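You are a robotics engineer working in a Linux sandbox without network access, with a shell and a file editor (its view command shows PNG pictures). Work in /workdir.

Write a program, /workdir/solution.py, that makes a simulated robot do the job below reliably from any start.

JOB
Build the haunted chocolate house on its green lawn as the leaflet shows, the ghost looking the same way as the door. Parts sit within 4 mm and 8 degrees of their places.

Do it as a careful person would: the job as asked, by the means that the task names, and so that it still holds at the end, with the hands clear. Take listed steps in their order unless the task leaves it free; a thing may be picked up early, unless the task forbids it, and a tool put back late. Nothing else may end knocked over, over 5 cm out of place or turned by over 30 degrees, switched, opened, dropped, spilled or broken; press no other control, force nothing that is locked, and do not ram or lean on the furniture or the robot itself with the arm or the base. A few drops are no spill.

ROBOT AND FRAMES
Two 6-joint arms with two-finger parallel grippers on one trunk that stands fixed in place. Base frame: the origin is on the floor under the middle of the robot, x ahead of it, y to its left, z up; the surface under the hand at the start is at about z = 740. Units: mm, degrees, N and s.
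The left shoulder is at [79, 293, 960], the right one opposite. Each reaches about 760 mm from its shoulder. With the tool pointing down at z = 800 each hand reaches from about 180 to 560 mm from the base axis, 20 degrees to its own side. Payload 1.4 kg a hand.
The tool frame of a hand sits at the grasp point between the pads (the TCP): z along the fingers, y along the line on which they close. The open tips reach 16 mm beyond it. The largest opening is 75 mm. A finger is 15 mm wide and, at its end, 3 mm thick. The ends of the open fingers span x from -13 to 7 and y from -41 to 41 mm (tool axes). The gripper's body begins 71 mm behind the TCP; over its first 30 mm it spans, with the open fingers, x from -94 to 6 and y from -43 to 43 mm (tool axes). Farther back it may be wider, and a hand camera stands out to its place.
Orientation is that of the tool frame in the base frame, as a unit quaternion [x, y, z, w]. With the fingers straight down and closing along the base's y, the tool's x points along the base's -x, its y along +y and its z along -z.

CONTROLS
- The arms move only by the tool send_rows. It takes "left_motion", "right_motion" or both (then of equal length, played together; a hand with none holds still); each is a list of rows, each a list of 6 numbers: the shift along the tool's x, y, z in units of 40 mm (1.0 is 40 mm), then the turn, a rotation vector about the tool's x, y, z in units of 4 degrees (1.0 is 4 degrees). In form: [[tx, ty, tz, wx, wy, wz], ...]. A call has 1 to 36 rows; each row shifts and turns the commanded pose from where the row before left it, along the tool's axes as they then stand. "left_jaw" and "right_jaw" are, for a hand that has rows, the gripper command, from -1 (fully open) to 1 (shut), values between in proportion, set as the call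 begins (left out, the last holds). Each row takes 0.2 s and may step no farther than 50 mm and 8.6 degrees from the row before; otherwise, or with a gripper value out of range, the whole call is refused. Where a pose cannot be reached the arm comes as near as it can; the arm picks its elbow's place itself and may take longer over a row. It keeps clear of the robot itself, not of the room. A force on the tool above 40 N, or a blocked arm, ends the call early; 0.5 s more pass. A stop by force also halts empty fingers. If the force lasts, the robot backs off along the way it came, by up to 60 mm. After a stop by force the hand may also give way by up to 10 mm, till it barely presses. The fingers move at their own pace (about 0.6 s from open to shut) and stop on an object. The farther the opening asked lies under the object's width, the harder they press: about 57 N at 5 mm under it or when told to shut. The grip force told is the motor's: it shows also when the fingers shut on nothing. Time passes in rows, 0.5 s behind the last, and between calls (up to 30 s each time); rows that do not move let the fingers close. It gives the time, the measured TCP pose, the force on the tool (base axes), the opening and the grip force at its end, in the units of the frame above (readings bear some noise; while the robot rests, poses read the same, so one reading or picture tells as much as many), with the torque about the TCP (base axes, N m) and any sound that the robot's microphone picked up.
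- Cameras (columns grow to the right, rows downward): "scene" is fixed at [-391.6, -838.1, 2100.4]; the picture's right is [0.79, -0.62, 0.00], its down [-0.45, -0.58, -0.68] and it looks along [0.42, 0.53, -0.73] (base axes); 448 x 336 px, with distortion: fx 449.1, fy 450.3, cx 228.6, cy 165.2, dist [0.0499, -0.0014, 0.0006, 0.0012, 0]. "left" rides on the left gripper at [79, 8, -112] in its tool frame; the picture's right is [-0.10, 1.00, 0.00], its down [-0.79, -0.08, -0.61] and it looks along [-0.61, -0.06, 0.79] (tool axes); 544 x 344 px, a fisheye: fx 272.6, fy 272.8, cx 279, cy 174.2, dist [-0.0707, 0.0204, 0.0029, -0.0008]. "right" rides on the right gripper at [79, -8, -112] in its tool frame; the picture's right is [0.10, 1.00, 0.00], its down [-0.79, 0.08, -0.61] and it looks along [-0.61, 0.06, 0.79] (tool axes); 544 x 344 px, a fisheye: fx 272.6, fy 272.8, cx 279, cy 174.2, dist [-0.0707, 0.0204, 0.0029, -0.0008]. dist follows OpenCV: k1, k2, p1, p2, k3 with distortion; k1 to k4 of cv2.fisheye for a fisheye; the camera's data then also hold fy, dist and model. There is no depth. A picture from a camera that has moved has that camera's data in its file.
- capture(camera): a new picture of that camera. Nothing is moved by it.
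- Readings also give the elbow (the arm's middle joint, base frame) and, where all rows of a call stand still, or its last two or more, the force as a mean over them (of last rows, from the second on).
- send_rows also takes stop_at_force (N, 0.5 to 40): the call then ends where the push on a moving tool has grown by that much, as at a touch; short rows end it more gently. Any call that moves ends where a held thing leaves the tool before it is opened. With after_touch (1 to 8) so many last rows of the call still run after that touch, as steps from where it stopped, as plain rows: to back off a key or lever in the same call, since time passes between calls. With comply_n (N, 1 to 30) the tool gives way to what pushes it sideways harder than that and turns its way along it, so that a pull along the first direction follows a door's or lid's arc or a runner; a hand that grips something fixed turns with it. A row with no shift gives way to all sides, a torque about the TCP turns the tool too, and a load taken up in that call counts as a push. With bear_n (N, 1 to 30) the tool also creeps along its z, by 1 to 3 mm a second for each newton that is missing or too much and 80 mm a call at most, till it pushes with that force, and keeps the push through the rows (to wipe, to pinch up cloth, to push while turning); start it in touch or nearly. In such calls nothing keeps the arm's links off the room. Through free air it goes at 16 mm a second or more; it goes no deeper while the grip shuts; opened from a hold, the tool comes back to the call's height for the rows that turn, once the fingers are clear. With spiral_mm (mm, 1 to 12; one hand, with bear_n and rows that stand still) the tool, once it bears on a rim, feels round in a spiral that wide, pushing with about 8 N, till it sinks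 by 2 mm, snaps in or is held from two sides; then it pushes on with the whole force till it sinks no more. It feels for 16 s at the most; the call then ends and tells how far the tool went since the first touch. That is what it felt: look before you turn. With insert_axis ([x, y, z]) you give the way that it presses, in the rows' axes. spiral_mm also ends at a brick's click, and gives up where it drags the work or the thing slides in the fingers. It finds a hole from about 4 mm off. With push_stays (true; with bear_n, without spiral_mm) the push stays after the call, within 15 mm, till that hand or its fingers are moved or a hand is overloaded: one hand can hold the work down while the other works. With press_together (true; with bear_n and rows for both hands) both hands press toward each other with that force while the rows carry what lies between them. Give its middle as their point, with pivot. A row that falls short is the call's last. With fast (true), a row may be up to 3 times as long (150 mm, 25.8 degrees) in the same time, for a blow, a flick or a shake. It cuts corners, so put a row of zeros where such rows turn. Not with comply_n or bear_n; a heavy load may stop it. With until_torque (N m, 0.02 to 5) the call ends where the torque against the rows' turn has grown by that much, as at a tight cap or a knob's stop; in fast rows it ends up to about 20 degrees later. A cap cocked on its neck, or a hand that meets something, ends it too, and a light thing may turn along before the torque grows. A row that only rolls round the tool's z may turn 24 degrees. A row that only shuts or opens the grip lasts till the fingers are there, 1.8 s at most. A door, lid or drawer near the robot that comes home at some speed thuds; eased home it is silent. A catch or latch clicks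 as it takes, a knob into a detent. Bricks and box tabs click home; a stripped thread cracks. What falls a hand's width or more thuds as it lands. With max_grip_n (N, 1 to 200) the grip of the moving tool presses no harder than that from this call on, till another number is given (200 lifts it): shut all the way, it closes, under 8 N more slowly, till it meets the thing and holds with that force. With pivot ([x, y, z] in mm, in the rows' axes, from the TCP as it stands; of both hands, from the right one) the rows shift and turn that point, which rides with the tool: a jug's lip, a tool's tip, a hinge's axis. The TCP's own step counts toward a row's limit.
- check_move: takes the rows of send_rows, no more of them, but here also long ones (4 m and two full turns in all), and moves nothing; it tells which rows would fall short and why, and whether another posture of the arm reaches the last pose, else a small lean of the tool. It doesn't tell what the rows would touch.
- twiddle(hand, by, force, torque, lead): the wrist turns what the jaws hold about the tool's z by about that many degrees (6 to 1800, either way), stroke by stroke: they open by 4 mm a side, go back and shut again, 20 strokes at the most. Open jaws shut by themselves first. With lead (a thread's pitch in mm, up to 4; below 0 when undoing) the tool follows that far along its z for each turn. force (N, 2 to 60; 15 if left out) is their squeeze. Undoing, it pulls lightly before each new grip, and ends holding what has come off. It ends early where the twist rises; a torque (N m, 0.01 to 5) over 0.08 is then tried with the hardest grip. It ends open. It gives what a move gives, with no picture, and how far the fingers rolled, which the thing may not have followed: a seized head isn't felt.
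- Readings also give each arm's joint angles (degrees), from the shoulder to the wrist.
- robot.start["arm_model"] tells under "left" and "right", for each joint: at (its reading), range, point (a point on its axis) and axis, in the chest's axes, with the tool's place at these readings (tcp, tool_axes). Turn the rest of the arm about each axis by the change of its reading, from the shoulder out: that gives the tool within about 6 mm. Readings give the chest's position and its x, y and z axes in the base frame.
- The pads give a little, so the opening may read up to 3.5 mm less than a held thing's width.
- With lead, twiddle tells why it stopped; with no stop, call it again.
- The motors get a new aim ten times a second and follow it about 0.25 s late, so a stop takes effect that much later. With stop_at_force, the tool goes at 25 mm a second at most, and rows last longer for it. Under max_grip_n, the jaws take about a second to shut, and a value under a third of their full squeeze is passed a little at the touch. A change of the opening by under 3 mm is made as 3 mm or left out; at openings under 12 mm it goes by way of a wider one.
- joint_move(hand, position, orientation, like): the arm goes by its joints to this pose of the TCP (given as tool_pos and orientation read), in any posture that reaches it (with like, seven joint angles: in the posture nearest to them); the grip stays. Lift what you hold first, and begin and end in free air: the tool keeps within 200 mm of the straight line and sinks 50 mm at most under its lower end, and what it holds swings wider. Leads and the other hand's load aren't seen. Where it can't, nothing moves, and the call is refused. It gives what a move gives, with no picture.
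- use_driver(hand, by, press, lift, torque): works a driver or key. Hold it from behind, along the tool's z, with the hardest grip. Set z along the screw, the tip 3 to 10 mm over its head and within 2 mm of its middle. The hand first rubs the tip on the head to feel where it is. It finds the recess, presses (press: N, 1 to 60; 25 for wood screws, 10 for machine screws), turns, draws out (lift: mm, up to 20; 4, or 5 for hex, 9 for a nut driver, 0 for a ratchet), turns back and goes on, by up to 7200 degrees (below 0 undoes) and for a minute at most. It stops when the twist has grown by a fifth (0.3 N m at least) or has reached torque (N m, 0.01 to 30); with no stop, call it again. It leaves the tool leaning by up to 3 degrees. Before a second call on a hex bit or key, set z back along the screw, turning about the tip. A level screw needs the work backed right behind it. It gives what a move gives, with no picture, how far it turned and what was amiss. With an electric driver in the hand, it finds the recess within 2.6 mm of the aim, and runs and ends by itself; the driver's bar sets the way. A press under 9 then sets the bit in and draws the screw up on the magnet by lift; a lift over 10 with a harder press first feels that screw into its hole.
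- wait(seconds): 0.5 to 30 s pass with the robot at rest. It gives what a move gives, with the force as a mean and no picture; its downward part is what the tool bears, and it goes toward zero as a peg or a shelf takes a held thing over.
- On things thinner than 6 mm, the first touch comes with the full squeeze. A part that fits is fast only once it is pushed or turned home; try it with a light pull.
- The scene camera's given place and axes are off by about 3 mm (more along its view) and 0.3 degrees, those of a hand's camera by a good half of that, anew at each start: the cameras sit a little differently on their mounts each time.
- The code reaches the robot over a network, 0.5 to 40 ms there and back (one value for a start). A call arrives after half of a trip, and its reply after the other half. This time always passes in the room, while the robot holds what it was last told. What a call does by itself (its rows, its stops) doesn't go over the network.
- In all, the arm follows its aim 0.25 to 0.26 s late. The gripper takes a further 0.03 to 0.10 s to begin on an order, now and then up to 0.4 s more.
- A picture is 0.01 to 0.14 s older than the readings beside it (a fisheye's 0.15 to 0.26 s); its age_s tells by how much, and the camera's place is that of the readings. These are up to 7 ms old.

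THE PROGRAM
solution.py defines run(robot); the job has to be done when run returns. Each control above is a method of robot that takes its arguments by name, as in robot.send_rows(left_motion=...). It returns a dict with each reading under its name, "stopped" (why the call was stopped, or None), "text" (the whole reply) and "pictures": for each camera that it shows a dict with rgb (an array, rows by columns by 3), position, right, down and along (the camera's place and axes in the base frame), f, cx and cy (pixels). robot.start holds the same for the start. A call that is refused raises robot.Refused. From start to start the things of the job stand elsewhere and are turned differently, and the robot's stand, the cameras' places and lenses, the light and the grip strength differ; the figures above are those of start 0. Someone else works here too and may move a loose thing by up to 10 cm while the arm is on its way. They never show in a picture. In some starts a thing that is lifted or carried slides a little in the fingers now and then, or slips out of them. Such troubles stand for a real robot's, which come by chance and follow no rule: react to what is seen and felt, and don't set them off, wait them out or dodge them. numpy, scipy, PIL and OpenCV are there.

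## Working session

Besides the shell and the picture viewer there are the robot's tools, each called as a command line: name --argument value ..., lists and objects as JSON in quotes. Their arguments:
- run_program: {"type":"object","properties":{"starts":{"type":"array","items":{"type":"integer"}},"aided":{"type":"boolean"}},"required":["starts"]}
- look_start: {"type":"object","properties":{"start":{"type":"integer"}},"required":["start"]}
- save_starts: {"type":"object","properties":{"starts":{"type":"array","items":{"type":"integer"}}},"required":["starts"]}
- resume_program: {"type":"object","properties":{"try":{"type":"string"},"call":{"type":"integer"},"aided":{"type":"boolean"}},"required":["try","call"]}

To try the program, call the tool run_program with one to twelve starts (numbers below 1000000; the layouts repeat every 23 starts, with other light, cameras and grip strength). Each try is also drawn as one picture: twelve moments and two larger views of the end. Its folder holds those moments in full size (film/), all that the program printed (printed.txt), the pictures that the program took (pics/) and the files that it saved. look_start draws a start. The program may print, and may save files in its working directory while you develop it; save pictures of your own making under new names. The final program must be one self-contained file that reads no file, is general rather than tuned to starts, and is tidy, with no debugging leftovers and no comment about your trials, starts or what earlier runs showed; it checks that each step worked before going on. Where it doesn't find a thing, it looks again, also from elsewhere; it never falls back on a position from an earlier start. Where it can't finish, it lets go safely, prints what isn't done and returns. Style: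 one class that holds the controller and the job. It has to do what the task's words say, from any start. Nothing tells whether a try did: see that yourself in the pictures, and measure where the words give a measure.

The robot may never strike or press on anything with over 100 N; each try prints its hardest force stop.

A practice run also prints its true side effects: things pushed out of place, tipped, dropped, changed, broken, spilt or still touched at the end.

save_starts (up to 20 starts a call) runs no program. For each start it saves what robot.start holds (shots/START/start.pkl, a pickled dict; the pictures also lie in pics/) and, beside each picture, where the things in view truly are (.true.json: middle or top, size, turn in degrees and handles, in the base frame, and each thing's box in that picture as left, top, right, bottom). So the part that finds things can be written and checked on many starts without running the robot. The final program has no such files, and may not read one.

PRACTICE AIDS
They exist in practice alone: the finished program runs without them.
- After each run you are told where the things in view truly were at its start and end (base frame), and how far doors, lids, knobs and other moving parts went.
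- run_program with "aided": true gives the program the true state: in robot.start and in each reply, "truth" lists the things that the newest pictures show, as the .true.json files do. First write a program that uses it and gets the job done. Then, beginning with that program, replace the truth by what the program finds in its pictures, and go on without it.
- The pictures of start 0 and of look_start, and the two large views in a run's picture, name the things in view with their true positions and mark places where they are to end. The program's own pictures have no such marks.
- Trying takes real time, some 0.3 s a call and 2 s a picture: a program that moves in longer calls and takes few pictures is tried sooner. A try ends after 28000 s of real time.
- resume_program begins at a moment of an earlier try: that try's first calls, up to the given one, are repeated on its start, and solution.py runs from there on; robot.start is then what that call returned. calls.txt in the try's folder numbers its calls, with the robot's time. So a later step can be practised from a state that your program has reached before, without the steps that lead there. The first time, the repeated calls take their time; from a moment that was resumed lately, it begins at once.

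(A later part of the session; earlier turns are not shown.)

run_program --starts '[109,110,111,112,113,114,115,116,117,118,119,120]' --aided true

```text
start 109: the program ran to its end; ended at 1095 s after 843 calls; force stops 0; side effects: none; picture: runs/041_start109/film.png
truly, at the start (base frame, mm): chocolate lawn middle [563.0, 106.0, 748.0], turned 175.0 degrees; moon gable middle [585.0, 317.0, 807.0], turned -86.0 degrees; door gable middle [537.0, 313.0, 807.0], turned -86.0 degrees; purple roof middle [728.0, -306.0, 786.0], turned -101.0 degrees; side wall middle [489.0, 310.0, 780.0], turned -86.0 degrees; side wall middle [441.0, 307.0, 780.0], turned -86.0 degrees; round tower middle [476.0, -163.0, 799.0], turned -144.0 degrees; purple spire middle [352.0, 8.0, 772.0], turned 167.0 degrees; tombstone middle [391.0, 331.0, 770.0], turned -86.0 degrees; tombstone middle [395.0, 275.0, 770.0], turned -86.0 degrees; chocolate ghost middle [393.0, -191.0, 769.0], turned -54.0 degrees; chocolate pumpkin middle [407.0, -64.0, 763.0], turned -73.0 degrees; slotted block middle [489.0, 310.0, 749.0], turned -86.0 degrees
truly, at the end (base frame, mm): chocolate lawn middle [577.0, 4.0, 748.0], turned -99.0 degrees; moon gable middle [643.0, 19.0, 805.0], turned -99.0 degrees; door gable middle [562.0, 31.0, 805.0], turned -99.0 degrees; purple roof middle [602.0, 25.0, 852.0], turned -99.0 degrees; side wall middle [595.0, -25.0, 778.0], turned 171.0 degrees; round tower middle [596.0, -80.0, 805.0], turned -65.0 degrees; purple spire middle [596.0, -79.0, 887.0], turned -128.0 degrees; tombstone middle [527.0, 67.0, 768.0], turned 81.0 degrees; tombstone middle [533.0, 107.0, 768.0], turned -99.0 degrees; chocolate ghost middle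 [516.0, -75.0, 775.0], turned -100.0 degrees; chocolate pumpkin middle [518.0, -15.0, 769.0], turned -66.0 degrees; slotted block middle [488.0, 305.0, 749.0], turned -86.0 degrees
real 2399 s, cpu 147 s, sim 1095 s, left 0

start 110: the program ran to its end; ended at 841 s after 564 calls; force stops 0; side effects: none; picture: runs/041_start110/film.png
truly, at the start (base frame, mm): chocolate lawn middle [418.0, 149.0, 748.0], turned 173.0 degrees; moon gable middle [569.0, 435.0, 807.0], turned -63.0 degrees; door gable middle [526.0, 413.0, 807.0], turned -63.0 degrees; purple roof middle [557.0, -290.0, 786.0], turned 166.0 degrees; side wall middle [483.0, 391.0, 780.0], turned -63.0 degrees; side wall middle [441.0, 369.0, 780.0], turned -63.0 degrees; round tower middle [406.0, -285.0, 799.0], turned -116.0 degrees; purple spire middle [570.0, -135.0, 772.0], turned 142.0 degrees; tombstone middle [385.0, 372.0, 770.0], turned -63.0 degrees; tombstone middle [411.0, 323.0, 770.0], turned -63.0 degrees; chocolate ghost middle [294.0, -27.0, 769.0], turned 69.0 degrees; chocolate pumpkin middle [296.0, -102.0, 763.0], turned 30.0 degrees; slotted block middle [483.0, 391.0, 749.0], turned -63.0 degrees
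truly, at the end (base frame, mm): chocolate lawn middle [418.0, 149.0, 748.0], turned 173.0 degrees; moon gable middle [435.0, 84.0, 805.0], turned -7.0 degrees; door gable middle [445.0, 164.0, 805.0], turned 173.0 degrees; purple roof middle [440.0, 125.0, 852.0], turned 173.0 degrees; side wall middle [390.0, 130.0, 778.0], turned -97.0 degrees; round tower middle [334.0, 127.0, 805.0], turned -48.0 degrees; purple spire middle [334.0, 127.0, 887.0], turned -165.0 degrees; tombstone middle [478.0, 203.0, 768.0], turned -7.0 degrees; tombstone middle [520.0, 197.0, 768.0], turned -7.0 degrees; chocolate ghost middle [336.0, 207.0, 775.0], turned 172.0 degrees; chocolate pumpkin middle [396.0, 207.0, 769.0], turned 67.0 degrees; slotted block middle [483.0, 391.0, 749.0], turned -63.0 degrees
real 1769 s, cpu 103 s, sim 841 s, left 0

start 111: the program ran to its end; ended at 774 s after 580 calls; force stops 0; side effects: none; picture: runs/041_start111/film.png
truly, at the start (base frame, mm): chocolate lawn middle [455.0, 56.0, 748.0], turned -84.0 degrees; moon gable middle [541.0, 289.0, 807.0], turned -89.0 degrees; door gable middle [493.0, 288.0, 807.0], turned -89.0 degrees; purple roof middle [494.0, -213.0, 786.0], turned 163.0 degrees; side wall middle [445.0, 288.0, 780.0], turned -89.0 degrees; side wall middle [397.0, 287.0, 780.0], turned -89.0 degrees; round tower middle [311.0, -317.0, 799.0], turned 119.0 degrees; purple spire middle [276.0, -82.0, 772.0], turned -31.0 degrees; tombstone middle [348.0, 315.0, 770.0], turned -89.0 degrees; tombstone middle [349.0, 259.0, 770.0], turned -89.0 degrees; chocolate ghost middle [383.0, -358.0, 769.0], turned 94.0 degrees; chocolate pumpkin middle [292.0, 45.0, 763.0], turned -41.0 degrees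; slotted block middle [445.0, 288.0, 749.0], turned -89.0 degrees
truly, at the end (base frame, mm): chocolate lawn middle [435.0, 58.0, 748.0], turned -92.0 degrees; moon gable middle [499.0, 81.0, 805.0], turned -92.0 degrees; door gable middle [417.0, 83.0, 805.0], turned -93.0 degrees; purple roof middle [460.0, 82.0, 852.0], turned 88.0 degrees; side wall middle [457.0, 31.0, 778.0], turned 178.0 degrees; side wall middle [460.0, 133.0, 778.0], turned -2.0 degrees; round tower middle [465.0, -23.0, 805.0], turned -152.0 degrees; purple spire middle [465.0, -24.0, 887.0], turned 147.0 degrees; tombstone middle [377.0, 114.0, 768.0], turned -92.0 degrees; tombstone middle [379.0, 156.0, 768.0], turned -92.0 degrees; chocolate ghost middle [385.0, -28.0, 775.0], turned -94.0 degrees; chocolate pumpkin middle [379.0, 32.0, 769.0], turned -73.0 degrees; slotted block middle [445.0, 288.0, 749.0], turned -89.0 degrees
real 1806 s, cpu 106 s, sim 774 s, left 0

start 112: the program ran to its end; ended at 786 s after 546 calls; force stops 0; side effects: none; picture: runs/041_start112/film.png
truly, at the start (base frame, mm): chocolate lawn middle [449.0, 64.0, 748.0], turned -8.0 degrees; moon gable middle [507.0, 367.0, 807.0], turned -69.0 degrees; door gable middle [463.0, 350.0, 807.0], turned -69.0 degrees; purple roof middle [475.0, -253.0, 786.0], turned -152.0 degrees; side wall middle [418.0, 332.0, 780.0], turned -69.0 degrees; side wall middle [373.0, 315.0, 780.0], turned -69.0 degrees; round tower middle [327.0, -362.0, 799.0], turned -107.0 degrees; purple spire middle [385.0, -111.0, 772.0], turned -153.0 degrees; tombstone middle [318.0, 323.0, 770.0], turned -69.0 degrees; tombstone middle [339.0, 271.0, 770.0], turned -69.0 degrees; chocolate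 ghost middle [288.0, -115.0, 769.0], turned 87.0 degrees; chocolate pumpkin middle [238.0, 121.0, 763.0], turned -60.0 degrees; slotted block middle [418.0, 332.0, 749.0], turned -69.0 degrees; leaflet middle [749.0, 43.0, 873.0], turned -93.0 degrees
truly, at the end (base frame, mm): chocolate lawn middle [410.0, 61.0, 748.0], turned -26.0 degrees; door gable middle [380.0, 55.0, 805.0], turned -26.0 degrees; purple roof middle [398.0, 91.0, 852.0], turned -26.0 degrees; round tower middle [497.0, 55.0, 805.0], turned -112.0 degrees; purple spire middle [496.0, 55.0, 887.0], turned -133.0 degrees; tombstone middle [335.0, 31.0, 768.0], turned 154.0 degrees; tombstone middle [299.0, 49.0, 768.0], turned 154.0 degrees; chocolate ghost middle [469.0, -20.0, 775.0], turned -25.0 degrees; chocolate pumpkin middle [411.0, -1.0, 769.0], turned -86.0 degrees; slotted block middle [418.0, 332.0, 749.0], turned -69.0 degrees
real 1758 s, cpu 104 s, sim 786 s, left 0

start 113: the program ran to its end; ended at 994 s after 776 calls; force stops 0; side effects: none; picture: runs/041_start113/film.png
truly, at the start (base frame, mm): chocolate lawn middle [544.0, 170.0, 748.0], turned -3.0 degrees; moon gable middle [607.0, 411.0, 807.0], turned -85.0 degrees; door gable middle [560.0, 407.0, 807.0], turned -85.0 degrees; purple roof middle [618.0, -101.0, 786.0], turned -34.0 degrees; side wall middle [512.0, 403.0, 780.0], turned -85.0 degrees; side wall middle [464.0, 399.0, 780.0], turned -85.0 degrees; round tower middle [397.0, -365.0, 799.0], turned -87.0 degrees; purple spire middle [479.0, -142.0, 772.0], turned 112.0 degrees; tombstone middle [414.0, 423.0, 770.0], turned -85.0 degrees; tombstone middle [418.0, 367.0, 770.0], turned -85.0 degrees; chocolate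 ghost middle [527.0, 23.0, 769.0], turned -113.0 degrees; chocolate pumpkin middle [700.0, -259.0, 763.0], turned -53.0 degrees; slotted block middle [512.0, 403.0, 749.0], turned -85.0 degrees
truly, at the end (base frame, mm): chocolate lawn middle [505.0, 171.0, 748.0], turned -3.0 degrees; moon gable middle [483.0, 234.0, 805.0], turned -3.0 degrees; door gable middle [479.0, 152.0, 805.0], turned -3.0 degrees; purple roof middle [481.0, 193.0, 852.0], turned -3.0 degrees; side wall middle [430.0, 196.0, 778.0], turned 87.0 degrees; round tower middle [587.0, 199.0, 805.0], turned 0.0 degrees; purple spire middle [588.0, 199.0, 887.0], turned 108.0 degrees; tombstone middle [449.0, 114.0, 768.0], turned 177.0 degrees; tombstone middle [407.0, 116.0, 768.0], turned 177.0 degrees; chocolate ghost middle [590.0, 119.0, 775.0], turned -4.0 degrees; chocolate pumpkin middle [531.0, 114.0, 769.0], turned 33.0 degrees; slotted block middle [516.0, 405.0, 749.0], turned -86.0 degrees
real 2322 s, cpu 143 s, sim 994 s, left 0

start 114: the program ran to its end; ended at 777 s after 515 calls; force stops 0; side effects: none; picture: runs/041_start114/film.png
truly, at the start (base frame, mm): chocolate lawn middle [476.0, 77.0, 748.0], turned 108.0 degrees; moon gable middle [434.0, 377.0, 807.0], turned -100.0 degrees; door gable middle [386.0, 385.0, 807.0], turned -100.0 degrees; purple roof middle [500.0, -211.0, 786.0], turned -92.0 degrees; side wall middle [339.0, 393.0, 780.0], turned -100.0 degrees; side wall middle [292.0, 401.0, 780.0], turned -100.0 degrees; round tower middle [377.0, -242.0, 799.0], turned 120.0 degrees; purple spire middle [258.0, -60.0, 772.0], turned -24.0 degrees; tombstone middle [249.0, 437.0, 770.0], turned -100.0 degrees; tombstone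 middle [240.0, 382.0, 770.0], turned -100.0 degrees; chocolate ghost middle [289.0, 274.0, 769.0], turned -167.0 degrees; chocolate pumpkin middle [247.0, 14.0, 763.0], turned -115.0 degrees; slotted block middle [339.0, 393.0, 749.0], turned -100.0 degrees
truly, at the end (base frame, mm): chocolate lawn middle [399.0, 117.0, 748.0], turned 146.0 degrees; moon gable middle [385.0, 50.0, 805.0], turned 146.0 degrees; door gable middle [430.0, 118.0, 805.0], turned 146.0 degrees; purple roof middle [408.0, 85.0, 852.0], turned -33.0 degrees; side wall middle [366.0, 113.0, 778.0], turned -124.0 degrees; round tower middle [315.0, 136.0, 805.0], turned 133.0 degrees; purple spire middle [316.0, 136.0, 887.0], turned -56.0 degrees; tombstone middle [478.0, 136.0, 768.0], turned -34.0 degrees; tombstone middle [512.0, 112.0, 768.0], turned 146.0 degrees; chocolate ghost middle [353.0, 205.0, 775.0], turned 146.0 degrees; chocolate pumpkin middle [407.0, 178.0, 769.0], turned 17.0 degrees; slotted block middle [339.0, 393.0, 749.0], turned -100.0 degrees
real 1592 s, cpu 100 s, sim 777 s, left 0

start 115: the program ran to its end; ended at 733 s after 519 calls; force stops 0; side effects: none; picture: runs/041_start115/film.png
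truly, at the start (base frame, mm): chocolate lawn middle [433.0, 119.0, 748.0], turned -121.0 degrees; moon gable middle [501.0, 379.0, 807.0], turned -111.0 degrees; door gable middle [456.0, 396.0, 807.0], turned -111.0 degrees; purple roof middle [495.0, -170.0, 786.0], turned -90.0 degrees; side wall middle [411.0, 413.0, 780.0], turned -111.0 degrees; side wall middle [367.0, 430.0, 780.0], turned -111.0 degrees; round tower middle [276.0, -230.0, 799.0], turned 180.0 degrees; purple spire middle [487.0, -298.0, 772.0], turned 147.0 degrees; tombstone middle [332.0, 474.0, 770.0], turned -111.0 degrees; tombstone middle [312.0, 421.0, 770.0], turned -111.0 degrees; chocolate ghost middle [315.0, -90.0, 769.0], turned -75.0 degrees; chocolate pumpkin middle [599.0, -119.0, 763.0], turned -41.0 degrees; slotted block middle [411.0, 413.0, 749.0], turned -111.0 degrees
truly, at the end (base frame, mm): chocolate lawn middle [433.0, 118.0, 748.0], turned -121.0 degrees; moon gable middle [500.0, 108.0, 805.0], turned -120.0 degrees; door gable middle [430.0, 150.0, 805.0], turned -121.0 degrees; purple roof middle [465.0, 129.0, 852.0], turned -120.0 degrees; side wall middle [439.0, 85.0, 778.0], turned 150.0 degrees; side wall middle [491.0, 173.0, 778.0], turned 149.0 degrees; round tower middle [420.0, 33.0, 805.0], turned 180.0 degrees; purple spire middle [421.0, 33.0, 887.0], turned -169.0 degrees; tombstone middle [408.0, 195.0, 768.0], turned -121.0 degrees; tombstone middle [430.0, 231.0, 768.0], turned -120.0 degrees; chocolate ghost middle [347.0, 68.0, 775.0], turned -117.0 degrees; chocolate pumpkin middle [371.0, 123.0, 769.0], turned -11.0 degrees; slotted block middle [411.0, 413.0, 749.0], turned -111.0 degrees
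real 1597 s, cpu 98 s, sim 732 s, left 0

start 116: the program ran to its end; ended at 975 s after 721 calls; force stops 0; side effects: none; picture: runs/041_start116/film.png
truly, at the start (base frame, mm): chocolate lawn middle [509.0, 31.0, 748.0], turned -24.0 degrees; moon gable middle [655.0, 283.0, 807.0], turned -95.0 degrees; door gable middle [607.0, 287.0, 807.0], turned -95.0 degrees; purple roof middle [641.0, -258.0, 786.0], turned -81.0 degrees; side wall middle [560.0, 291.0, 780.0], turned -95.0 degrees; side wall middle [512.0, 295.0, 780.0], turned -95.0 degrees; round tower middle [438.0, -219.0, 799.0], turned 85.0 degrees; purple spire middle [476.0, -368.0, 772.0], turned 88.0 degrees; tombstone middle [466.0, 327.0, 770.0], turned -95.0 degrees; tombstone middle [462.0, 271.0, 770.0], turned -95.0 degrees; chocolate ghost middle [618.0, -398.0, 769.0], turned -123.0 degrees; chocolate pumpkin middle [373.0, -308.0, 763.0], turned -140.0 degrees; slotted block middle [560.0, 291.0, 749.0], turned -95.0 degrees
truly, at the end (base frame, mm): chocolate lawn middle [424.0, 33.0, 748.0], turned -101.0 degrees; moon gable middle [491.0, 47.0, 805.0], turned -100.0 degrees; door gable middle [410.0, 61.0, 805.0], turned -100.0 degrees; purple roof middle [450.0, 54.0, 852.0], turned -100.0 degrees; side wall middle [441.0, 3.0, 778.0], turned 170.0 degrees; side wall middle [460.0, 104.0, 778.0], turned 170.0 degrees; round tower middle [442.0, -51.0, 805.0], turned 89.0 degrees; purple spire middle [442.0, -51.0, 887.0], turned 136.0 degrees; tombstone middle [375.0, 97.0, 768.0], turned -100.0 degrees; tombstone middle [383.0, 138.0, 768.0], turned -101.0 degrees; chocolate ghost middle [361.0, -44.0, 775.0], turned -102.0 degrees; chocolate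 pumpkin middle [364.0, 17.0, 769.0], turned 105.0 degrees
real 2139 s, cpu 124 s, sim 975 s, left 0

start 117: the program ran to its end; ended at 856 s after 610 calls; force stops 0; side effects: none; picture: runs/041_start117/film.png
truly, at the start (base frame, mm): chocolate lawn middle [461.0, 221.0, 748.0], turned -1.0 degrees; moon gable middle [529.0, 514.0, 807.0], turned -62.0 degrees; door gable middle [486.0, 491.0, 807.0], turned -62.0 degrees; purple roof middle [448.0, -196.0, 786.0], turned -85.0 degrees; side wall middle [444.0, 469.0, 780.0], turned -62.0 degrees; side wall middle [401.0, 447.0, 780.0], turned -62.0 degrees; round tower middle [544.0, 9.0, 799.0], turned -52.0 degrees; purple spire middle [284.0, -206.0, 772.0], turned 41.0 degrees; tombstone middle [346.0, 449.0, 770.0], turned -62.0 degrees; tombstone middle [372.0, 400.0, 770.0], turned -62.0 degrees; chocolate ghost middle [323.0, -12.0, 769.0], turned 73.0 degrees; chocolate pumpkin middle [256.0, 294.0, 763.0], turned -29.0 degrees; slotted block middle [444.0, 469.0, 749.0], turned -62.0 degrees
truly, at the end (base frame, mm): chocolate lawn middle [461.0, 221.0, 748.0], turned -1.0 degrees; moon gable middle [437.0, 284.0, 805.0], turned 179.0 degrees; purple roof middle [436.0, 243.0, 852.0], turned -1.0 degrees; round tower middle [541.0, 252.0, 805.0], turned -158.0 degrees; purple spire middle [542.0, 253.0, 887.0], turned -110.0 degrees; tombstone middle [364.0, 163.0, 768.0], turned 179.0 degrees; chocolate ghost middle [548.0, 173.0, 775.0], turned 0.0 degrees; chocolate pumpkin middle [487.0, 166.0, 769.0], turned -120.0 degrees; slotted block middle [444.0, 469.0, 749.0], turned -62.0 degrees
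real 1852 s, cpu 109 s, sim 856 s, left 0

start 118: the program ran to its end; ended at 789 s after 578 calls; force stops 0; side effects: none; picture: runs/041_start118/film.png
truly, at the start (base frame, mm): chocolate lawn middle [436.0, 110.0, 748.0], turned -103.0 degrees; moon gable middle [566.0, 374.0, 807.0], turned -97.0 degrees; door gable middle [519.0, 380.0, 807.0], turned -97.0 degrees; purple roof middle [646.0, -33.0, 786.0], turned -87.0 degrees; side wall middle [471.0, 386.0, 780.0], turned -97.0 degrees; side wall middle [424.0, 393.0, 780.0], turned -97.0 degrees; round tower middle [351.0, -203.0, 799.0], turned -11.0 degrees; purple spire middle [638.0, 110.0, 772.0], turned 101.0 degrees; tombstone middle [380.0, 427.0, 770.0], turned -97.0 degrees; tombstone middle [372.0, 371.0, 770.0], turned -97.0 degrees; chocolate ghost middle [450.0, -334.0, 769.0], turned 75.0 degrees; chocolate pumpkin middle [543.0, -275.0, 763.0], turned -124.0 degrees; slotted block middle [471.0, 386.0, 749.0], turned -97.0 degrees
truly, at the end (base frame, mm): chocolate lawn middle [436.0, 110.0, 748.0], turned -103.0 degrees; moon gable middle [503.0, 120.0, 805.0], turned 77.0 degrees; door gable middle [424.0, 138.0, 805.0], turned -103.0 degrees; purple roof middle [463.0, 129.0, 852.0], turned -103.0 degrees; side wall middle [451.0, 79.0, 778.0], turned 167.0 degrees; side wall middle [475.0, 179.0, 778.0], turned 167.0 degrees; round tower middle [449.0, 24.0, 805.0], turned -8.0 degrees; purple spire middle [449.0, 24.0, 887.0], turned 149.0 degrees; tombstone middle [391.0, 176.0, 768.0], turned -103.0 degrees; tombstone middle [400.0, 216.0, 768.0], turned -103.0 degrees; chocolate ghost middle [370.0, 35.0, 775.0], turned -102.0 degrees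; chocolate pumpkin middle [376.0, 96.0, 769.0], turned -77.0 degrees; slotted block middle [471.0, 386.0, 749.0], turned -97.0 degrees
real 1708 s, cpu 98 s, sim 788 s, left 0

start 119: the program ran to its end; ended at 815 s after 547 calls; force stops 0; side effects: none; picture: runs/041_start119/film.png
truly, at the start (base frame, mm): chocolate lawn middle [413.0, 122.0, 748.0], turned 87.0 degrees; moon gable middle [502.0, 416.0, 807.0], turned -78.0 degrees; door gable middle [455.0, 406.0, 807.0], turned -78.0 degrees; purple roof middle [446.0, -252.0, 786.0], turned -98.0 degrees; side wall middle [408.0, 395.0, 780.0], turned -78.0 degrees; side wall middle [361.0, 385.0, 780.0], turned -78.0 degrees; round tower middle [374.0, -127.0, 799.0], turned 63.0 degrees; purple spire middle [259.0, 11.0, 772.0], turned 29.0 degrees; tombstone middle [308.0, 402.0, 770.0], turned -78.0 degrees; tombstone middle [320.0, 347.0, 770.0], turned -78.0 degrees; chocolate ghost middle [211.0, 226.0, 769.0], turned -9.0 degrees; chocolate pumpkin middle [287.0, -85.0, 763.0], turned 117.0 degrees; slotted block middle [408.0, 395.0, 749.0], turned -78.0 degrees; leaflet middle [770.0, 159.0, 873.0], turned -94.0 degrees
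truly, at the end (base frame, mm): chocolate lawn middle [377.0, 117.0, 748.0], turned 144.0 degrees; moon gable middle [360.0, 51.0, 805.0], turned 144.0 degrees; door gable middle [409.0, 118.0, 805.0], turned 144.0 degrees; purple roof middle [385.0, 85.0, 852.0], turned -36.0 degrees; side wall middle [344.0, 115.0, 778.0], turned 54.0 degrees; round tower middle [294.0, 139.0, 805.0], turned 102.0 degrees; purple spire middle [293.0, 139.0, 887.0], turned 129.0 degrees; tombstone middle [456.0, 134.0, 768.0], turned -36.0 degrees; tombstone middle [490.0, 109.0, 768.0], turned -35.0 degrees; chocolate ghost middle [334.0, 207.0, 775.0], turned 143.0 degrees; chocolate pumpkin middle [387.0, 179.0, 769.0], turned 140.0 degrees; slotted block middle [408.0, 395.0, 749.0], turned -78.0 degrees
real 1752 s, cpu 119 s, sim 815 s, left 0

start 120: the program ran to its end; ended at 861 s after 602 calls; force stops 0; side effects: none; picture: runs/041_start120/film.png
truly, at the start (base frame, mm): chocolate lawn middle [551.0, 160.0, 748.0], turned 1.0 degrees; moon gable middle [668.0, 366.0, 807.0], turned -123.0 degrees; door gable middle [628.0, 392.0, 807.0], turned -123.0 degrees; purple roof middle [581.0, -30.0, 786.0], turned -5.0 degrees; side wall middle [587.0, 418.0, 780.0], turned -123.0 degrees; side wall middle [547.0, 444.0, 780.0], turned -123.0 degrees; round tower middle [361.0, -51.0, 799.0], turned -122.0 degrees; purple spire middle [358.0, -157.0, 772.0], turned -109.0 degrees; tombstone middle [522.0, 494.0, 770.0], turned -123.0 degrees; tombstone middle [492.0, 447.0, 770.0], turned -123.0 degrees; chocolate ghost middle [511.0, -162.0, 769.0], turned 69.0 degrees; chocolate pumpkin middle [409.0, 333.0, 763.0], turned -140.0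 degrees; slotted block middle [587.0, 418.0, 749.0], turned -123.0 degrees
truly, at the end (base frame, mm): chocolate lawn middle [437.0, 158.0, 748.0], turned 2.0 degrees; moon gable middle [411.0, 221.0, 805.0], turned -178.0 degrees; door gable middle [413.0, 139.0, 805.0], turned 2.0 degrees; purple roof middle [412.0, 181.0, 852.0], turned 2.0 degrees; side wall middle [361.0, 179.0, 778.0], turned 92.0 degrees; round tower middle [516.0, 192.0, 805.0], turned -90.0 degrees; purple spire middle [516.0, 192.0, 887.0], turned -62.0 degrees; tombstone middle [385.0, 97.0, 768.0], turned 1.0 degrees; tombstone middle [343.0, 95.0, 768.0], turned -178.0 degrees
real 1876 s, cpu 101 s, sim 861 s, left 0
```

```bash
cd /workdir && export OMP_NUM_THREADS=1 OPENBLAS_NUM_THREADS=1; python3 chk.py <<'EOF'
109 577 4 -99|m 643 19 805 -99|d 562 31 805 -99|r 602 25 852 -99|w 595 -25 778 171|t 596 -80 805|s 596 -79 887|b 527 67 768 81|b 533 107 768 -99|g 516 -75 775 -100|p 518 -15 769
110 418 149 173|m 435 84 805 -7|d 445 164 805 173|r 440 125 852 173|w 390 130 778 -97|t 334 127 805|s 334 127 887|b 478 203 768 -7|b 520 197 768 -7|g 336 207 775 172|p 396 207 769
111 435 58 -92|m 499 81 805 -92|d 417 83 805 -93|r 460 82 852 88|w 457 31 778 178|w 460 133 778 -2|t 465 -23 805|s 465 -24 887|b 377 114 768 -92|b 379 156 768 -92|g 385 -28 775 -94|p 379 32 769
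112 410 61 -26|d 380 55 805 -26|r 398 91 852 -26|t 497 55 805|s 496 55 887|b 335 31 768 154|b 299 49 768 154|g 469 -20 775 -25|p 411 -1 769
113 505 171 -3|m 483 234 805 -3|d 479 152 805 -3|r 481 193 852 -3|w 430 196 778 87|t 587 199 805|s 588 199 887|b 449 114 768 177|b 407 116 768 177|g 590 119 775 -4|p 531 114 769
114 399 117 146|m 385 50 805 146|d 430 118 805 146|r 408 85 852 -33|w 366 113 778 -124|t 315 136 805|s 316 136 887|b 478 136 768 -34|b 512 112 768 146|g 353 205 775 146|p 407 178 769
115 433 118 -121|m 500 108 805 -120|d 430 150 805 -121|r 465 129 852 -120|w 439 85 778 150|w 491 173 778 149|t 420 33 805|s 421 33 887|b 408 195 768 -121|b 430 231 768 -120|g 347 68 775 -117|p 371 123 769
116 424 33 -101|m 491 47 805 -100|d 410 61 805 -100|r 450 54 852 -100|w 441 3 778 170|w 460 104 778 170|t 442 -51 805|s 442 -51 887|b 375 97 768 -100|b 383 138 768 -101|g 361 -44 775 -102|p 364 17 769
117 461 221 -1|m 437 284 805 179|r 436 243 852 -1|t 541 252 805|s 542 253 887|b 364 163 768 179|g 548 173 775 0|p 487 166 769
118 436 110 -103|m 503 120 805 77|d 424 138 805 -103|r 463 129 852 -103|w 451 79 778 167|w 475 179 778 167|t 449 24 805|s 449 24 887|b 391 176 768 -103|b 400 216 768 -103|g 370 35 775 -102|p 376 96 769
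119 377 117 144|m 360 51 805 144|d 409 118 805 144|r 385 85 852 -36|w 344 115 778 54|t 294 139 805|s 293 139 887|b 456 134 768 -36|b 490 109 768 -35|g 334 207 775 143|p 387 179 769
120 437 158 2|m 411 221 805 -178|d 413 139 805 2|r 412 181 852 2|w 361 179 778 92|t 516 192 805|s 516 192 887|b 385 97 768 1|b 343 95 768 -178
EOF
cat ev.sh; ./ev.sh runs/041_* 2>&1 | head -120; python3 rpc.py A B
```

```text
109 m 0.2/0° d 0.7/0° r 0.7/0° w 0.4/0° t 0.1 s 1.0 b 0.9/0° b 1.2/0° g 0.4/-1° p 0.7
110 m 0.6/0° d 0.8/0° r 0.9/0° w 0.6/0° t 0.7 s 0.7 b 1.4/0° b 0.6/0° g 0.6/-1° p 1.4
111 m 0.3/0° d 0.7/-1° r 2.2/0° w 1.0/0° w 0.4/0° t 0.8 s 1.2 b 0.1/0° b 0.6/0° g 1.1/-2° p 0.9
112 d 0.8/0° r 1.1/0° t 1.1 s 0.3 b 0.3/0° b 1.6/0° g 1.2/1° p 0.7
113 m 1.3/0° d 1.3/0° r 1.3/0° w 1.0/0° t 0.5 s 1.5 b 1.1/0° b 1.0/0° g 0.7/-1° p 1.0
114 m 0.9/0° d 0.8/0° r 0.6/1° w 0.9/0° t 0.8 s 1.5 b 0.9/0° b 1.1/0° g 1.0/0° p 1.1
115 m 1.0/1° d 0.9/0° r 0.9/1° w 0.8/1° w 1.2/0° t 0.8 s 1.8 b 1.4/0° b 1.0/1° g 0.8/4° p 0.5
116 m 1.5/1° d 0.2/1° r 0.8/1° w 0.5/1° w 0.6/1° t 2.0 s 2.0 b 0.6/1° b 0.8/0° g 0.9/-1° p 0.9
117 m 0.4/0° r 0.6/0° t 0.7 s 1.5 b 0.3/0° g 1.5/1° p 1.8
118 m 0.2/0° d 1.1/0° r 0.4/0° w 0.9/0° w 0.5/0° t 0.9 s 0.9 b 1.3/0° b 1.4/0° g 0.6/1° p 1.1
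119 m 0.4/0° d 0.7/0° r 0.9/0° w 1.1/0° t 1.0 s 1.0 b 0.2/0° b 0.1/1° g 0.6/-1° p 0.4
120 m 1.5/0° d 0.9/0° r 2.0/0° w 1.8/0° t 0.8 s 0.8 b 0.9/-1° b 0.3/0°
#!/bin/bash
# troubles only, repeated lines counted
for r in "$@"; do echo "== $r"; grep -E 'Trouble|STOP|DRAG|FIND|SHOVE|RESCUE|PLACED.*False|final.*False|NO WATCH|Traceback|Error|Not done' runs/$r/log.txt | grep -v 'DRAGGED True' | sed -E 's/ +/ /g; s/\[ /[/g; s/^\[([0-9]+) [0-9.]+\]/\1/; s/Trouble: //; s/\.[0-9]+//g' | cut -c1-110 | awk '{if(!($0 in c))o[n++]=$0; c[$0]++} END{for(i=0;i<n;i++) printf "%s%s; ", (c[o[i]]>1? c[o[i]]"x ":""), o[i]; print ""}' | cut -c1-${W:-1200}; done
== runs/041_start109
grep: runs/runs/041_start109/log.txt: No such file or directory

== runs/041_start110
grep: runs/runs/041_start110/log.txt: No such file or directory

== runs/041_start111
grep: runs/runs/041_start111/log.txt: No such file or directory

== runs/041_start112
grep: runs/runs/041_start112/log.txt: No such file or directory

== runs/041_start113
grep: runs/runs/041_start113/log.txt: No such file or directory

== runs/041_start114
grep: runs/runs/041_start114/log.txt: No such file or directory

== runs/041_start115
grep: runs/runs/041_start115/log.txt: No such file or directory

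== runs/041_start116
grep: runs/runs/041_start116/log.txt: No such file or directory

== runs/041_start117
grep: runs/runs/041_start117/log.txt: No such file or directory

== runs/041_start118
grep: runs/runs/041_start118/log.txt: No such file or directory

== runs/041_start119
grep: runs/runs/041_start119/log.txt: No such file or directory

== runs/041_start120
grep: runs/runs/041_start120/log.txt: No such file or directory

side [([0.74, 0.89], 1), ([0.75, 0.89], 1)] 48
moon [([0.55, 1.06], 0), ([0.55, 1.06], 0)] 24
door [([1.0, 0.78], 1), ([1.0, 0.78], 1)] 25
tomb [([0.87, 1.18], 10), ([0.84, 1.08], 4)] 54
towe [([0.84, 2.33], 3), ([0.73, 1.06], 2)] 24
spir [([0.81, 0.86], 1), ([0.78, 0.85], 1)] 23
ghos [([0.73, 1.08], 2), ([0.71, 1.08], 1)] 24
pump [([0.76, 0.82], 0), ([0.76, 0.82], 0)] 23
door 80 356 [4, 4]; tomb 77 470 [4, 1]; tomb 85 525 [4, 4]; towe 80 530 [11, 1]; 
```

```bash
cd /workdir && ./ev.sh $(cd runs; ls -d 041_*); grep -i "final" runs/041_start1{12,17,20}/log.txt | tail -40
```

```text
== 041_start109
26 DRAG lawn [563 108 175] -> [523 108 -164] 3; 43 DRAG lawn [527 109 -166] -> [507 109 -166] 2; 215 DRAG block [489 313 -86] -> [449 373 -116] 4; 339 DRAG block [450 366. -115] -> [490 306. -85] 4; 585 DRAG lawn [511 111. -167] -> [551 31. -87] 9; 598 STOP right [-0, -0, 1] [25, 47, 0, 86, 27, 62, -66] stopped in row 8 (right hand): the held thing left the; the lawn slipped out; 598 FIND lawn True 0 None; 602 DRAG lawn [588 12 -104. ] -> [568 12 -94. ] 2; the pumpkin is not where it was; 691 FIND pumpkin True 1 None; 748 FIND ghost True 0 None; 
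== 041_start110
the ghost is not where it was; 495 FIND ghost True 1 None; 
== 041_start111
26 DRAG lawn [452 54 -83] -> [432 54 -93] 2; 
== 041_start112
26 DRAG lawn [450 65 -7] -> [410 65 -27] 3; 353 NO WATCHER; 
== 041_start113
26 DRAG lawn [545 170 -3] -> [505 170 -3] 3; 117 DRAG block [516 404 -85] -> [456 444 -15] 8; 233 DRAG block [459 444 -17] -> [519 404 -87] 8; 
== 041_start114
26 DRAG lawn [476 79. 108. ] -> [396 119. 148. ] 5; 
== 041_start115

== 041_start116
26 DRAG lawn [508 28 -23] -> [428 28 -103] 9; 156 DRAG block [556 291. -95] -> [456 331. -45] 6; 250 DRAG block [460 329 -46] -> [540 289 -96] 6; the tombstone did not go in; 
== 041_start117

== 041_start118
the ghost is not where it was; 507 FIND ghost True 1 None; 
== 041_start119
26 DRAG lawn [412 127 87. ] -> [372 127 147. ] 7; 
== 041_start120
26 DRAG lawn [549 161. 0] -> [429 161. 0] 7; 163 DRAG block [587 421 -123] -> [447 481 -73] 8; 233 DRAG block [451 478 -74. ] -> [531 418 -124. ] 6; 249 DRAG block [534 422 -123. ] -> [594 422 -123. ] 4; 
runs/041_start112/log.txt:[545 780.9]   final side wall [-0.4 -0.5 -1.5  0.5  0.3 -0.5] True
runs/041_start112/log.txt:[545 780.9]   final side wall [-0.7  0.1 -0.5  0.6  0.3 -0.3] True
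runs/041_start112/log.txt:[545 780.9]   final moon gable [ 0.4 -0.6 -1.7 -0.5  0.4  0. ] True
runs/041_start112/log.txt:[545 780.9]   final door gable [ 0.6  0.7  0.2  0.7  0.  -0.4] True
runs/041_start112/log.txt:[545 780.9]   final roof [-0.6  0.1 -0.5  0.  -0.1  0.1] True
runs/041_start112/log.txt:[545 780.9]   final tower [0.7 0.5 0.2 0.3 0.3 0.7] True
runs/041_start112/log.txt:[545 780.9]   final spire [-0.6 -0.4 -0.7 -0.6  0.1 -0.3] True
runs/041_start112/log.txt:[545 780.9]   final tombstone [ 0.   0.3  0.7  0.3  0.5 -0.1] True
runs/041_start112/log.txt:[545 780.9]   final tombstone [-0.6 -0.2  0.5  0.4 -0.1 -0.2] True
runs/041_start112/log.txt:[545 780.9]   final pumpkin [-0.3 -0.4  1.4 -1.6 -0.1 -0.4] True
runs/041_start112/log.txt:[545 780.9]   final ghost [-0.4 -0.2  1.2  0.3  0.2  1.1] True
runs/041_start117/log.txt:[609 850.9]   final side wall [-0.4 -0.5 -0.7  0.1 -0.6 -0.1] True
runs/041_start117/log.txt:[609 850.9]   final side wall [-0.4 -0.1 -0.6 -0.4 -0.4  0.1] True
runs/041_start117/log.txt:[609 850.9]   final moon gable [-0.3  0.8 -1.8  0.9  0.   0.1] True
runs/041_start117/log.txt:[609 850.9]   final door gable [ 0.3  0.2 -0.2  0.1  0.3  0.4] True
runs/041_start117/log.txt:[609 850.9]   final roof [-0.5  0.1 -0.4  0.2 -0.  -0. ] True
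runs/041_start117/log.txt:[609 850.9]   final tower [ 0.   0.2  0.  -0.2 -0.2 -0.2] True
runs/041_start117/log.txt:[609 850.9]   final spire [-0.6 -0.1 -0.3  0.2 -0.  -0.4] True
runs/041_start117/log.txt:[609 850.9]   final tombstone [-0.2 -0.4  0.6  0.  -0.4 -0. ] True
runs/041_start117/log.txt:[609 850.9]   final tombstone [ 0.3 -0.5  0.6  0.  -0.  -0.2] True
runs/041_start117/log.txt:[609 850.9]   final pumpkin [-0.  -0.   1.   1.  -0.6 -0.2] True
runs/041_start117/log.txt:[609 850.9]   final ghost [-0.2  0.5  1.4 -0.  -0.5  0.9] True
runs/041_start120/log.txt:[601 855.2]   final side wall [ 0.1  0.5  0.1 -0.1  0.6 -0.1] True
runs/041_start120/log.txt:[601 855.2]   final side wall [ 0.3  0.4 -0.4  0.2  0.2  0.4] True
runs/041_start120/log.txt:[601 855.2]   final moon gable [-0.8  0.3 -1.7  0.8  0.1  0.2] True
runs/041_start120/log.txt:[601 855.2]   final door gable [ 0.5  0.1 -0.4  0.4  0.2  0.2] True
runs/041_start120/log.txt:[601 855.2]   final roof [ 0.4  1.9 -0.3 -0.   0.1 -0.2] True
runs/041_start120/log.txt:[601 855.2]   final tower [-0.1 -0.1  0.2  0.2 -0.   0.2] True
runs/041_start120/log.txt:[601 855.2]   final spire [-0.2 -0.6 -0.5 -0.3  0.   0.6] True
runs/041_start120/log.txt:[601 855.2]   final tombstone [ 0.6 -0.2  0.5 -0.6  0.1  0. ] True
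runs/041_start120/log.txt:[601 855.2]   final tombstone [-0.1  0.3  0.5 -0.   0.6  0.2] True
runs/041_start120/log.txt:[601 855.2]   final pumpkin [ 0.3 -0.1  0.8  0.2  0.1  0.1] True
runs/041_start120/log.txt:[601 855.2]   final ghost [-0.2  0.   0.9  0.6 -0.2  0.6] True
```

View /workdir/runs/041_start120/film.png

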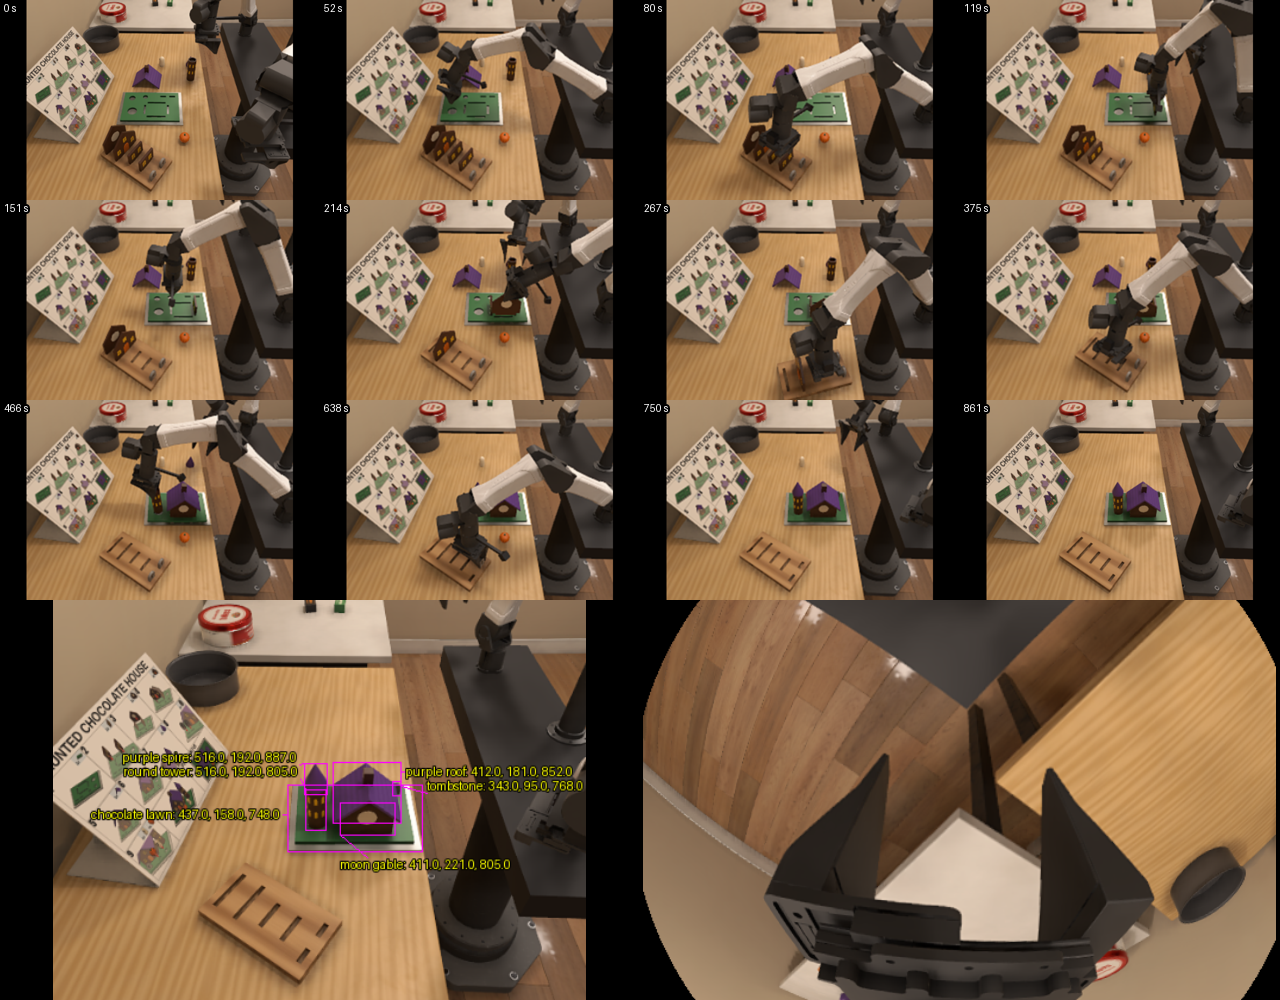

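```bash
cd /workdir && export OMP_NUM_THREADS=1 OPENBLAS_NUM_THREADS=1; cat > fin.py <<'EOF'
# last truth of each part in an aided run -> offsets
import pickle,sys,numpy as np
S={'side wall':[(-76,22,778),(26,22,778)],'moon gable':[(-25,63,805)],'door gable':[(-25,-19,805)],'roof':[(-25,22,852)],'tower':[(80,32,805)],'spire':[(80,32,887)],'tombstone':[(-54,-60,768),(-96,-60,768)],'pumpkin':[(28,-56,769)],'ghost':[(88,-48,775)]}
for run in sys.argv[1:]:
    log=pickle.load(open(f'runs/{run}/calls.pkl','rb'));res={}
    for n,name,k,rep in log:
        T=rep.get('truth') or []
        la=[t for t in T if 'lawn' in t['name']]
        if not la or name!='capture': continue
        c,a=np.array(la[0]['centre'][:2],float),np.radians(la[0]['yaw']);R=np.array([[np.cos(a),np.sin(a)],[-np.sin(a),np.cos(a)]])
        for t in T:
            for kind,seats in S.items():
                if kind in t['name']:
                    p=np.r_[R@(np.array(t['centre'][:2])-c),t['centre'][2]];d=[np.linalg.norm(p-s) for s in seats];i=int(np.argmin(d))
                    res[kind,i]=(n,d[i],(t['yaw']-la[0]['yaw']+180)%360-180)
    print(run,len(log),' '.join('%s@%d %.1f%s'%(k[0][:4],v[0],v[1],'/%.0f'%v[2] if k[0] in('ghost','door gable') else '') for k,v in sorted(res.items())))
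EOF
python3 fin.py $(cd runs; ls -d 041_*); ./tb.py 041 2>/dev/null || python3 tb.py 041
```

```text
041_start109 843 door@842 0.7/0 ghos@842 0.4/-1 moon@842 0.2 pump@842 0.7 roof@842 0.7 side@842 0.7 side@842 0.4 spir@842 1.0 tomb@842 0.9 tomb@842 1.2 towe@842 0.1
041_start110 564 door@563 0.8/0 ghos@563 0.6/-1 moon@563 0.6 pump@563 1.4 roof@563 0.9 side@563 0.3 side@563 0.6 spir@563 0.7 tomb@563 1.4 tomb@563 0.6 towe@563 0.7
041_start111 580 door@579 0.7/-1 ghos@579 1.1/-2 moon@579 0.3 pump@579 0.9 roof@579 2.2 side@579 0.4 side@579 1.0 spir@579 1.2 tomb@579 0.1 tomb@579 0.6 towe@579 0.8
041_start112 546 door@545 0.8/0 ghos@545 1.2/1 moon@545 0.6 pump@545 0.7 roof@545 1.1 side@545 0.7 side@545 1.2 spir@545 0.3 tomb@545 0.3 tomb@545 1.6 towe@545 1.1
041_start113 776 door@775 1.3/0 ghos@775 0.7/-1 moon@775 1.3 pump@775 1.0 roof@775 1.3 side@775 1.0 side@775 1.3 spir@775 1.5 tomb@775 1.1 tomb@775 1.0 towe@775 0.5
041_start114 515 door@514 0.8/0 ghos@514 1.0/0 moon@514 0.9 pump@514 1.1 roof@514 0.6 side@514 0.4 side@514 0.9 spir@514 1.5 tomb@514 0.9 tomb@514 1.1 towe@514 0.8
041_start115 519 door@518 0.9/0 ghos@518 0.8/4 moon@518 1.0 pump@518 0.5 roof@518 0.9 side@518 1.2 side@518 0.8 spir@518 1.8 tomb@518 1.4 tomb@518 1.0 towe@518 0.8
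041_start116 721 door@720 0.2/1 ghos@720 0.9/-1 moon@720 1.5 pump@720 0.9 roof@720 0.8 side@720 0.6 side@720 0.5 spir@720 2.0 tomb@720 0.6 tomb@720 0.8 towe@720 2.0
041_start117 610 door@609 0.6/0 ghos@609 1.5/1 moon@609 0.4 pump@609 1.8 roof@609 0.6 side@609 0.5 side@609 0.6 spir@609 1.5 tomb@609 1.5 tomb@609 0.3 towe@609 0.7
041_start118 578 door@577 1.1/0 ghos@577 0.6/1 moon@577 0.2 pump@577 1.1 roof@577 0.4 side@577 0.5 side@577 0.9 spir@577 0.9 tomb@577 1.3 tomb@577 1.4 towe@577 0.9
041_start119 547 door@546 0.7/0 ghos@546 0.6/-1 moon@546 0.4 pump@546 0.4 roof@546 0.9 side@546 1.5 side@546 1.1 spir@546 1.0 tomb@546 0.2 tomb@546 0.1 towe@546 1.0
041_start120 602 door@601 0.9/0 ghos@601 0.6/1 moon@601 1.5 pump@601 1.4 roof@601 2.0 side@601 1.8 side@601 1.1 spir@601 0.8 tomb@601 0.9 tomb@601 0.3 towe@601 0.8
041_start10  left lean 16 [ 0. 0. 36.] w 30 gap 54.0 cost  4 ['24+10'] ['12']  440 side 0.74 up 0.61 
041_start10  left lean 24 [ 0. 0. 38.] w 8 gap 32.0 cost 9 9 ['23+16'] ['15+20']  350 side 0.70 up 0.38 
041_start11  left lean 16 [ 0. 0. 36.] w 30 gap 54.0 cost  10 ['18'] ['15']  441 side 0.78 up 0.50 
041_start11  left lean 16 [ 0. 0. 36.] w 30 gap 54.0 cost  3 ['20+23'] ['20']  350 side 0.15 up 0.39 
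041_start11  left lean 32 [ 0. 0. 47.] w 8 gap 32.0 cost 1 3 ['0'] ['12+10']  442 side 0.66 up 0.71 
041_start11  left lean 24 [ 0. 0. 38.] w 8 gap 32.0 cost 8 8 ['23+16'] ['11+15']  440 side 0.57 up 0.71 
041_start11  left lean 24 [ 0. 0. 36.] w 30 gap 54.0 cost  5 ['20'] []  
041_start11  left lean 0 [ 0. 0. 36.] w 30 gap 54.0 cost 7 4 ['6+24'] ['12+17']  350 side 0.78 up 0.39 
041_start11  left lean 16 [ 0. 0. 36.] w 30 gap 54.0 cost  8 ['26'] ['10']  440 side 0.74 up 0.39 
041_start11  left lean 0 [ 0. 0. 36.] w 30 gap 54.0 cost 7 8 ['7+26'] ['12+13']  441 side 0.16 up 0.38 
041_start11  left lean 24 [ 0. 0. 36.] w 30 gap 54.0 cost  4 ['20'] ['0']  353 side 0.50 up 0.50 
041_start11  left lean -8 [ 0. 0. 47.] w 8 gap 32.0 cost 1 5 ['28+15'] ['3+19']  351 side 0.71 up 0.50 
041_start11  left lean -56 [ 0. 0. 36.] w 30 gap 54.0 cost 3 ['76'] ['0']  439 side 0.92 up 0.38 
041_start11  left lean 8 [ 0. 0. 47.] w 8 gap 32.0 cost 8. 5 ['22+28'] ['10+14']  440 side 0.39 up 0.50 
041_start11  left lean -56 [ 0. 0. 36.] w 30 gap 54.0 cost 14 ['76+23'] ['0']  438 side 0.92 up 0.38 FAIL
041_start11  left lean -56 [ 0. 0. 36.] w 30 gap 54.0 cost 7 ['74+25'] ['0']  438 side 0.92 up 0.38 
041_start11  left lean 8 [ 0. 0. 47.] w 8 gap 32.0 cost 8. 4 ['19+19'] ['18+17']  437 side 0.51 up 0.71 
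041_start11  left lean 24 [ 0. 0. 36.] w 30 gap 54.0 cost  3 ['20'] ['10']  438 side 0.78 up 0.37 
041_start11  left lean 0 [ 0. 0. 36.] w 30 gap 54.0 cost 7 8 ['7+27'] ['12+17']  441 side 0.19 up 0.38 
041_start11  left lean -56 [ 0. 0. 36.] w 30 gap 54.0 cost 4 ['80'] ['13']  439 side 0.92 up 0.38 
041_start11  left lean 8 [ 0. 0. 47.] w 8 gap 32.0 cost 8. 6 ['19+18'] ['16+23']  350 side 0.61 up 0.50 
041_start11  left lean 16 [ 0. 0. 36.] w 30 gap 54.0 cost  9 ['11'] ['14']  351 side 0.74 up 0.39 
041_start11  left lean -16 [ 0. 0. 47.] w 8 gap 32.0 cost  4 ['26+34'] ['5+22']  351 side 0.67 up 0.50 
041_start12  left lean 24 [ 0. 0. 36.] w 30 gap 54.0 cost  8 ['19'] ['0']  440 side 0.75 up 0.49 
041_start12  left lean 0 [ 0. 0. 36.] w 30 gap 54.0 cost 7 4 ['2+25'] ['10+14']  439 side 0.25 up 0.38 
```

```bash
cd /workdir && cat build.sh; ./build.sh; python3 -m pyflakes solution.py 2>&1 | head; awk 'length>120' solution.py | head; grep -nE "fits|truth|open\(|pickle|print\(|debug|trial|start [0-9]" solution.py; sed -n 1,60p solution.py; wc solution.py
```

```text
#!/bin/bash
# ./build.sh [dev]
cd /workdir
if [ -n "$1" ]; then cat src/p1.py src/p2.py src/p3.py src/p4.py src/dev.py > solution.py
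else cat src/p1.py src/p2.py src/p3.py src/p4.py | grep -v 'view.fits' > solution.py; fi
if [ -n "$2" ]; then cat $2 >> solution.py; fi
python3.13: No module named pyflakes
402:    fits_inside, fits_outside = (np.max([likeness(side - tint, colour[:, None]) for tint in TINTS], 0)
404:    fits_outside = np.where(outer[:, None] >= 0, fits_outside ** 2, 1 - 0.8 * likeness(outside, inner[:, None]) ** 3)
408:    quality = peak * fits_inside ** 2 * fits_outside * strength ** 2 / (strength ** 2 + 1.0)
939:            trials = np.tile(amounts, ((2 * counts + 1).prod(), 1))
940:            trials[:, pair] += list(itertools.product(*(np.linspace(-span, span, 2 * n + 1) * (n > 0) for n in counts)))
941:            amounts = trials[match(trials, apart).argmax()]
2440:            print('Trouble:', trouble)
2466:            print('Not done:', ', '.join(undone))
"""Builds the haunted chocolate house on its lawn.

The hand cameras match outlines of the parts' models to their pictures. One Kalman filter
keeps the places of all things together with the errors of both arms, so that a held part
and its hole are known relative to each other. Units: mm, degrees, N.
"""
import functools
import itertools
from types import SimpleNamespace as Record

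import cv2
import numpy as np
from scipy import ndimage
from scipy.interpolate import BPoly
from scipy.spatial import ConvexHull
from scipy.spatial.transform import Rotation

# ---------------------------------------------------------------- poses

X, Y, Z = range(3)
TABLE, OPEN = 740.0, 75.0
DOWN = np.diag([-1.0, 1.0, -1.0, 1.0])


def turn(axis, degrees):
    angle = np.radians(degrees)
    pose = np.tile(np.eye(4), np.shape(angle) + (1, 1))
    i, j = (axis + 1) % 3, (axis + 2) % 3
    pose[..., i, i] = pose[..., j, j] = np.cos(angle)
    pose[..., j, i] = np.sin(angle)
    pose[..., i, j] = -np.sin(angle)
    return pose


def shift(x=0.0, y=0.0, z=0.0):
    pose = np.eye(4)
    pose[:3, 3] = x, y, z
    return pose


def as_pose(step):
    """The pose made by a shift and a rotation vector (six numbers)."""
    pose = shift(*step[:3])
    pose[:3, :3] = Rotation.from_rotvec(step[3:], degrees=True).as_matrix()
    return pose


def as_step(pose):
    return np.r_[pose[:3, 3], Rotation.from_matrix(pose[:3, :3]).as_rotvec(degrees=True)]


def between(start, end):
    """The end pose in the start pose's frame."""
    return np.linalg.inv(start) @ end


def apply(pose, points):
    return points @ np.swapaxes(pose[..., :3, :3], -1, -2) + pose[..., None, :3, 3]


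  2470  16413 139094 solution.py
```

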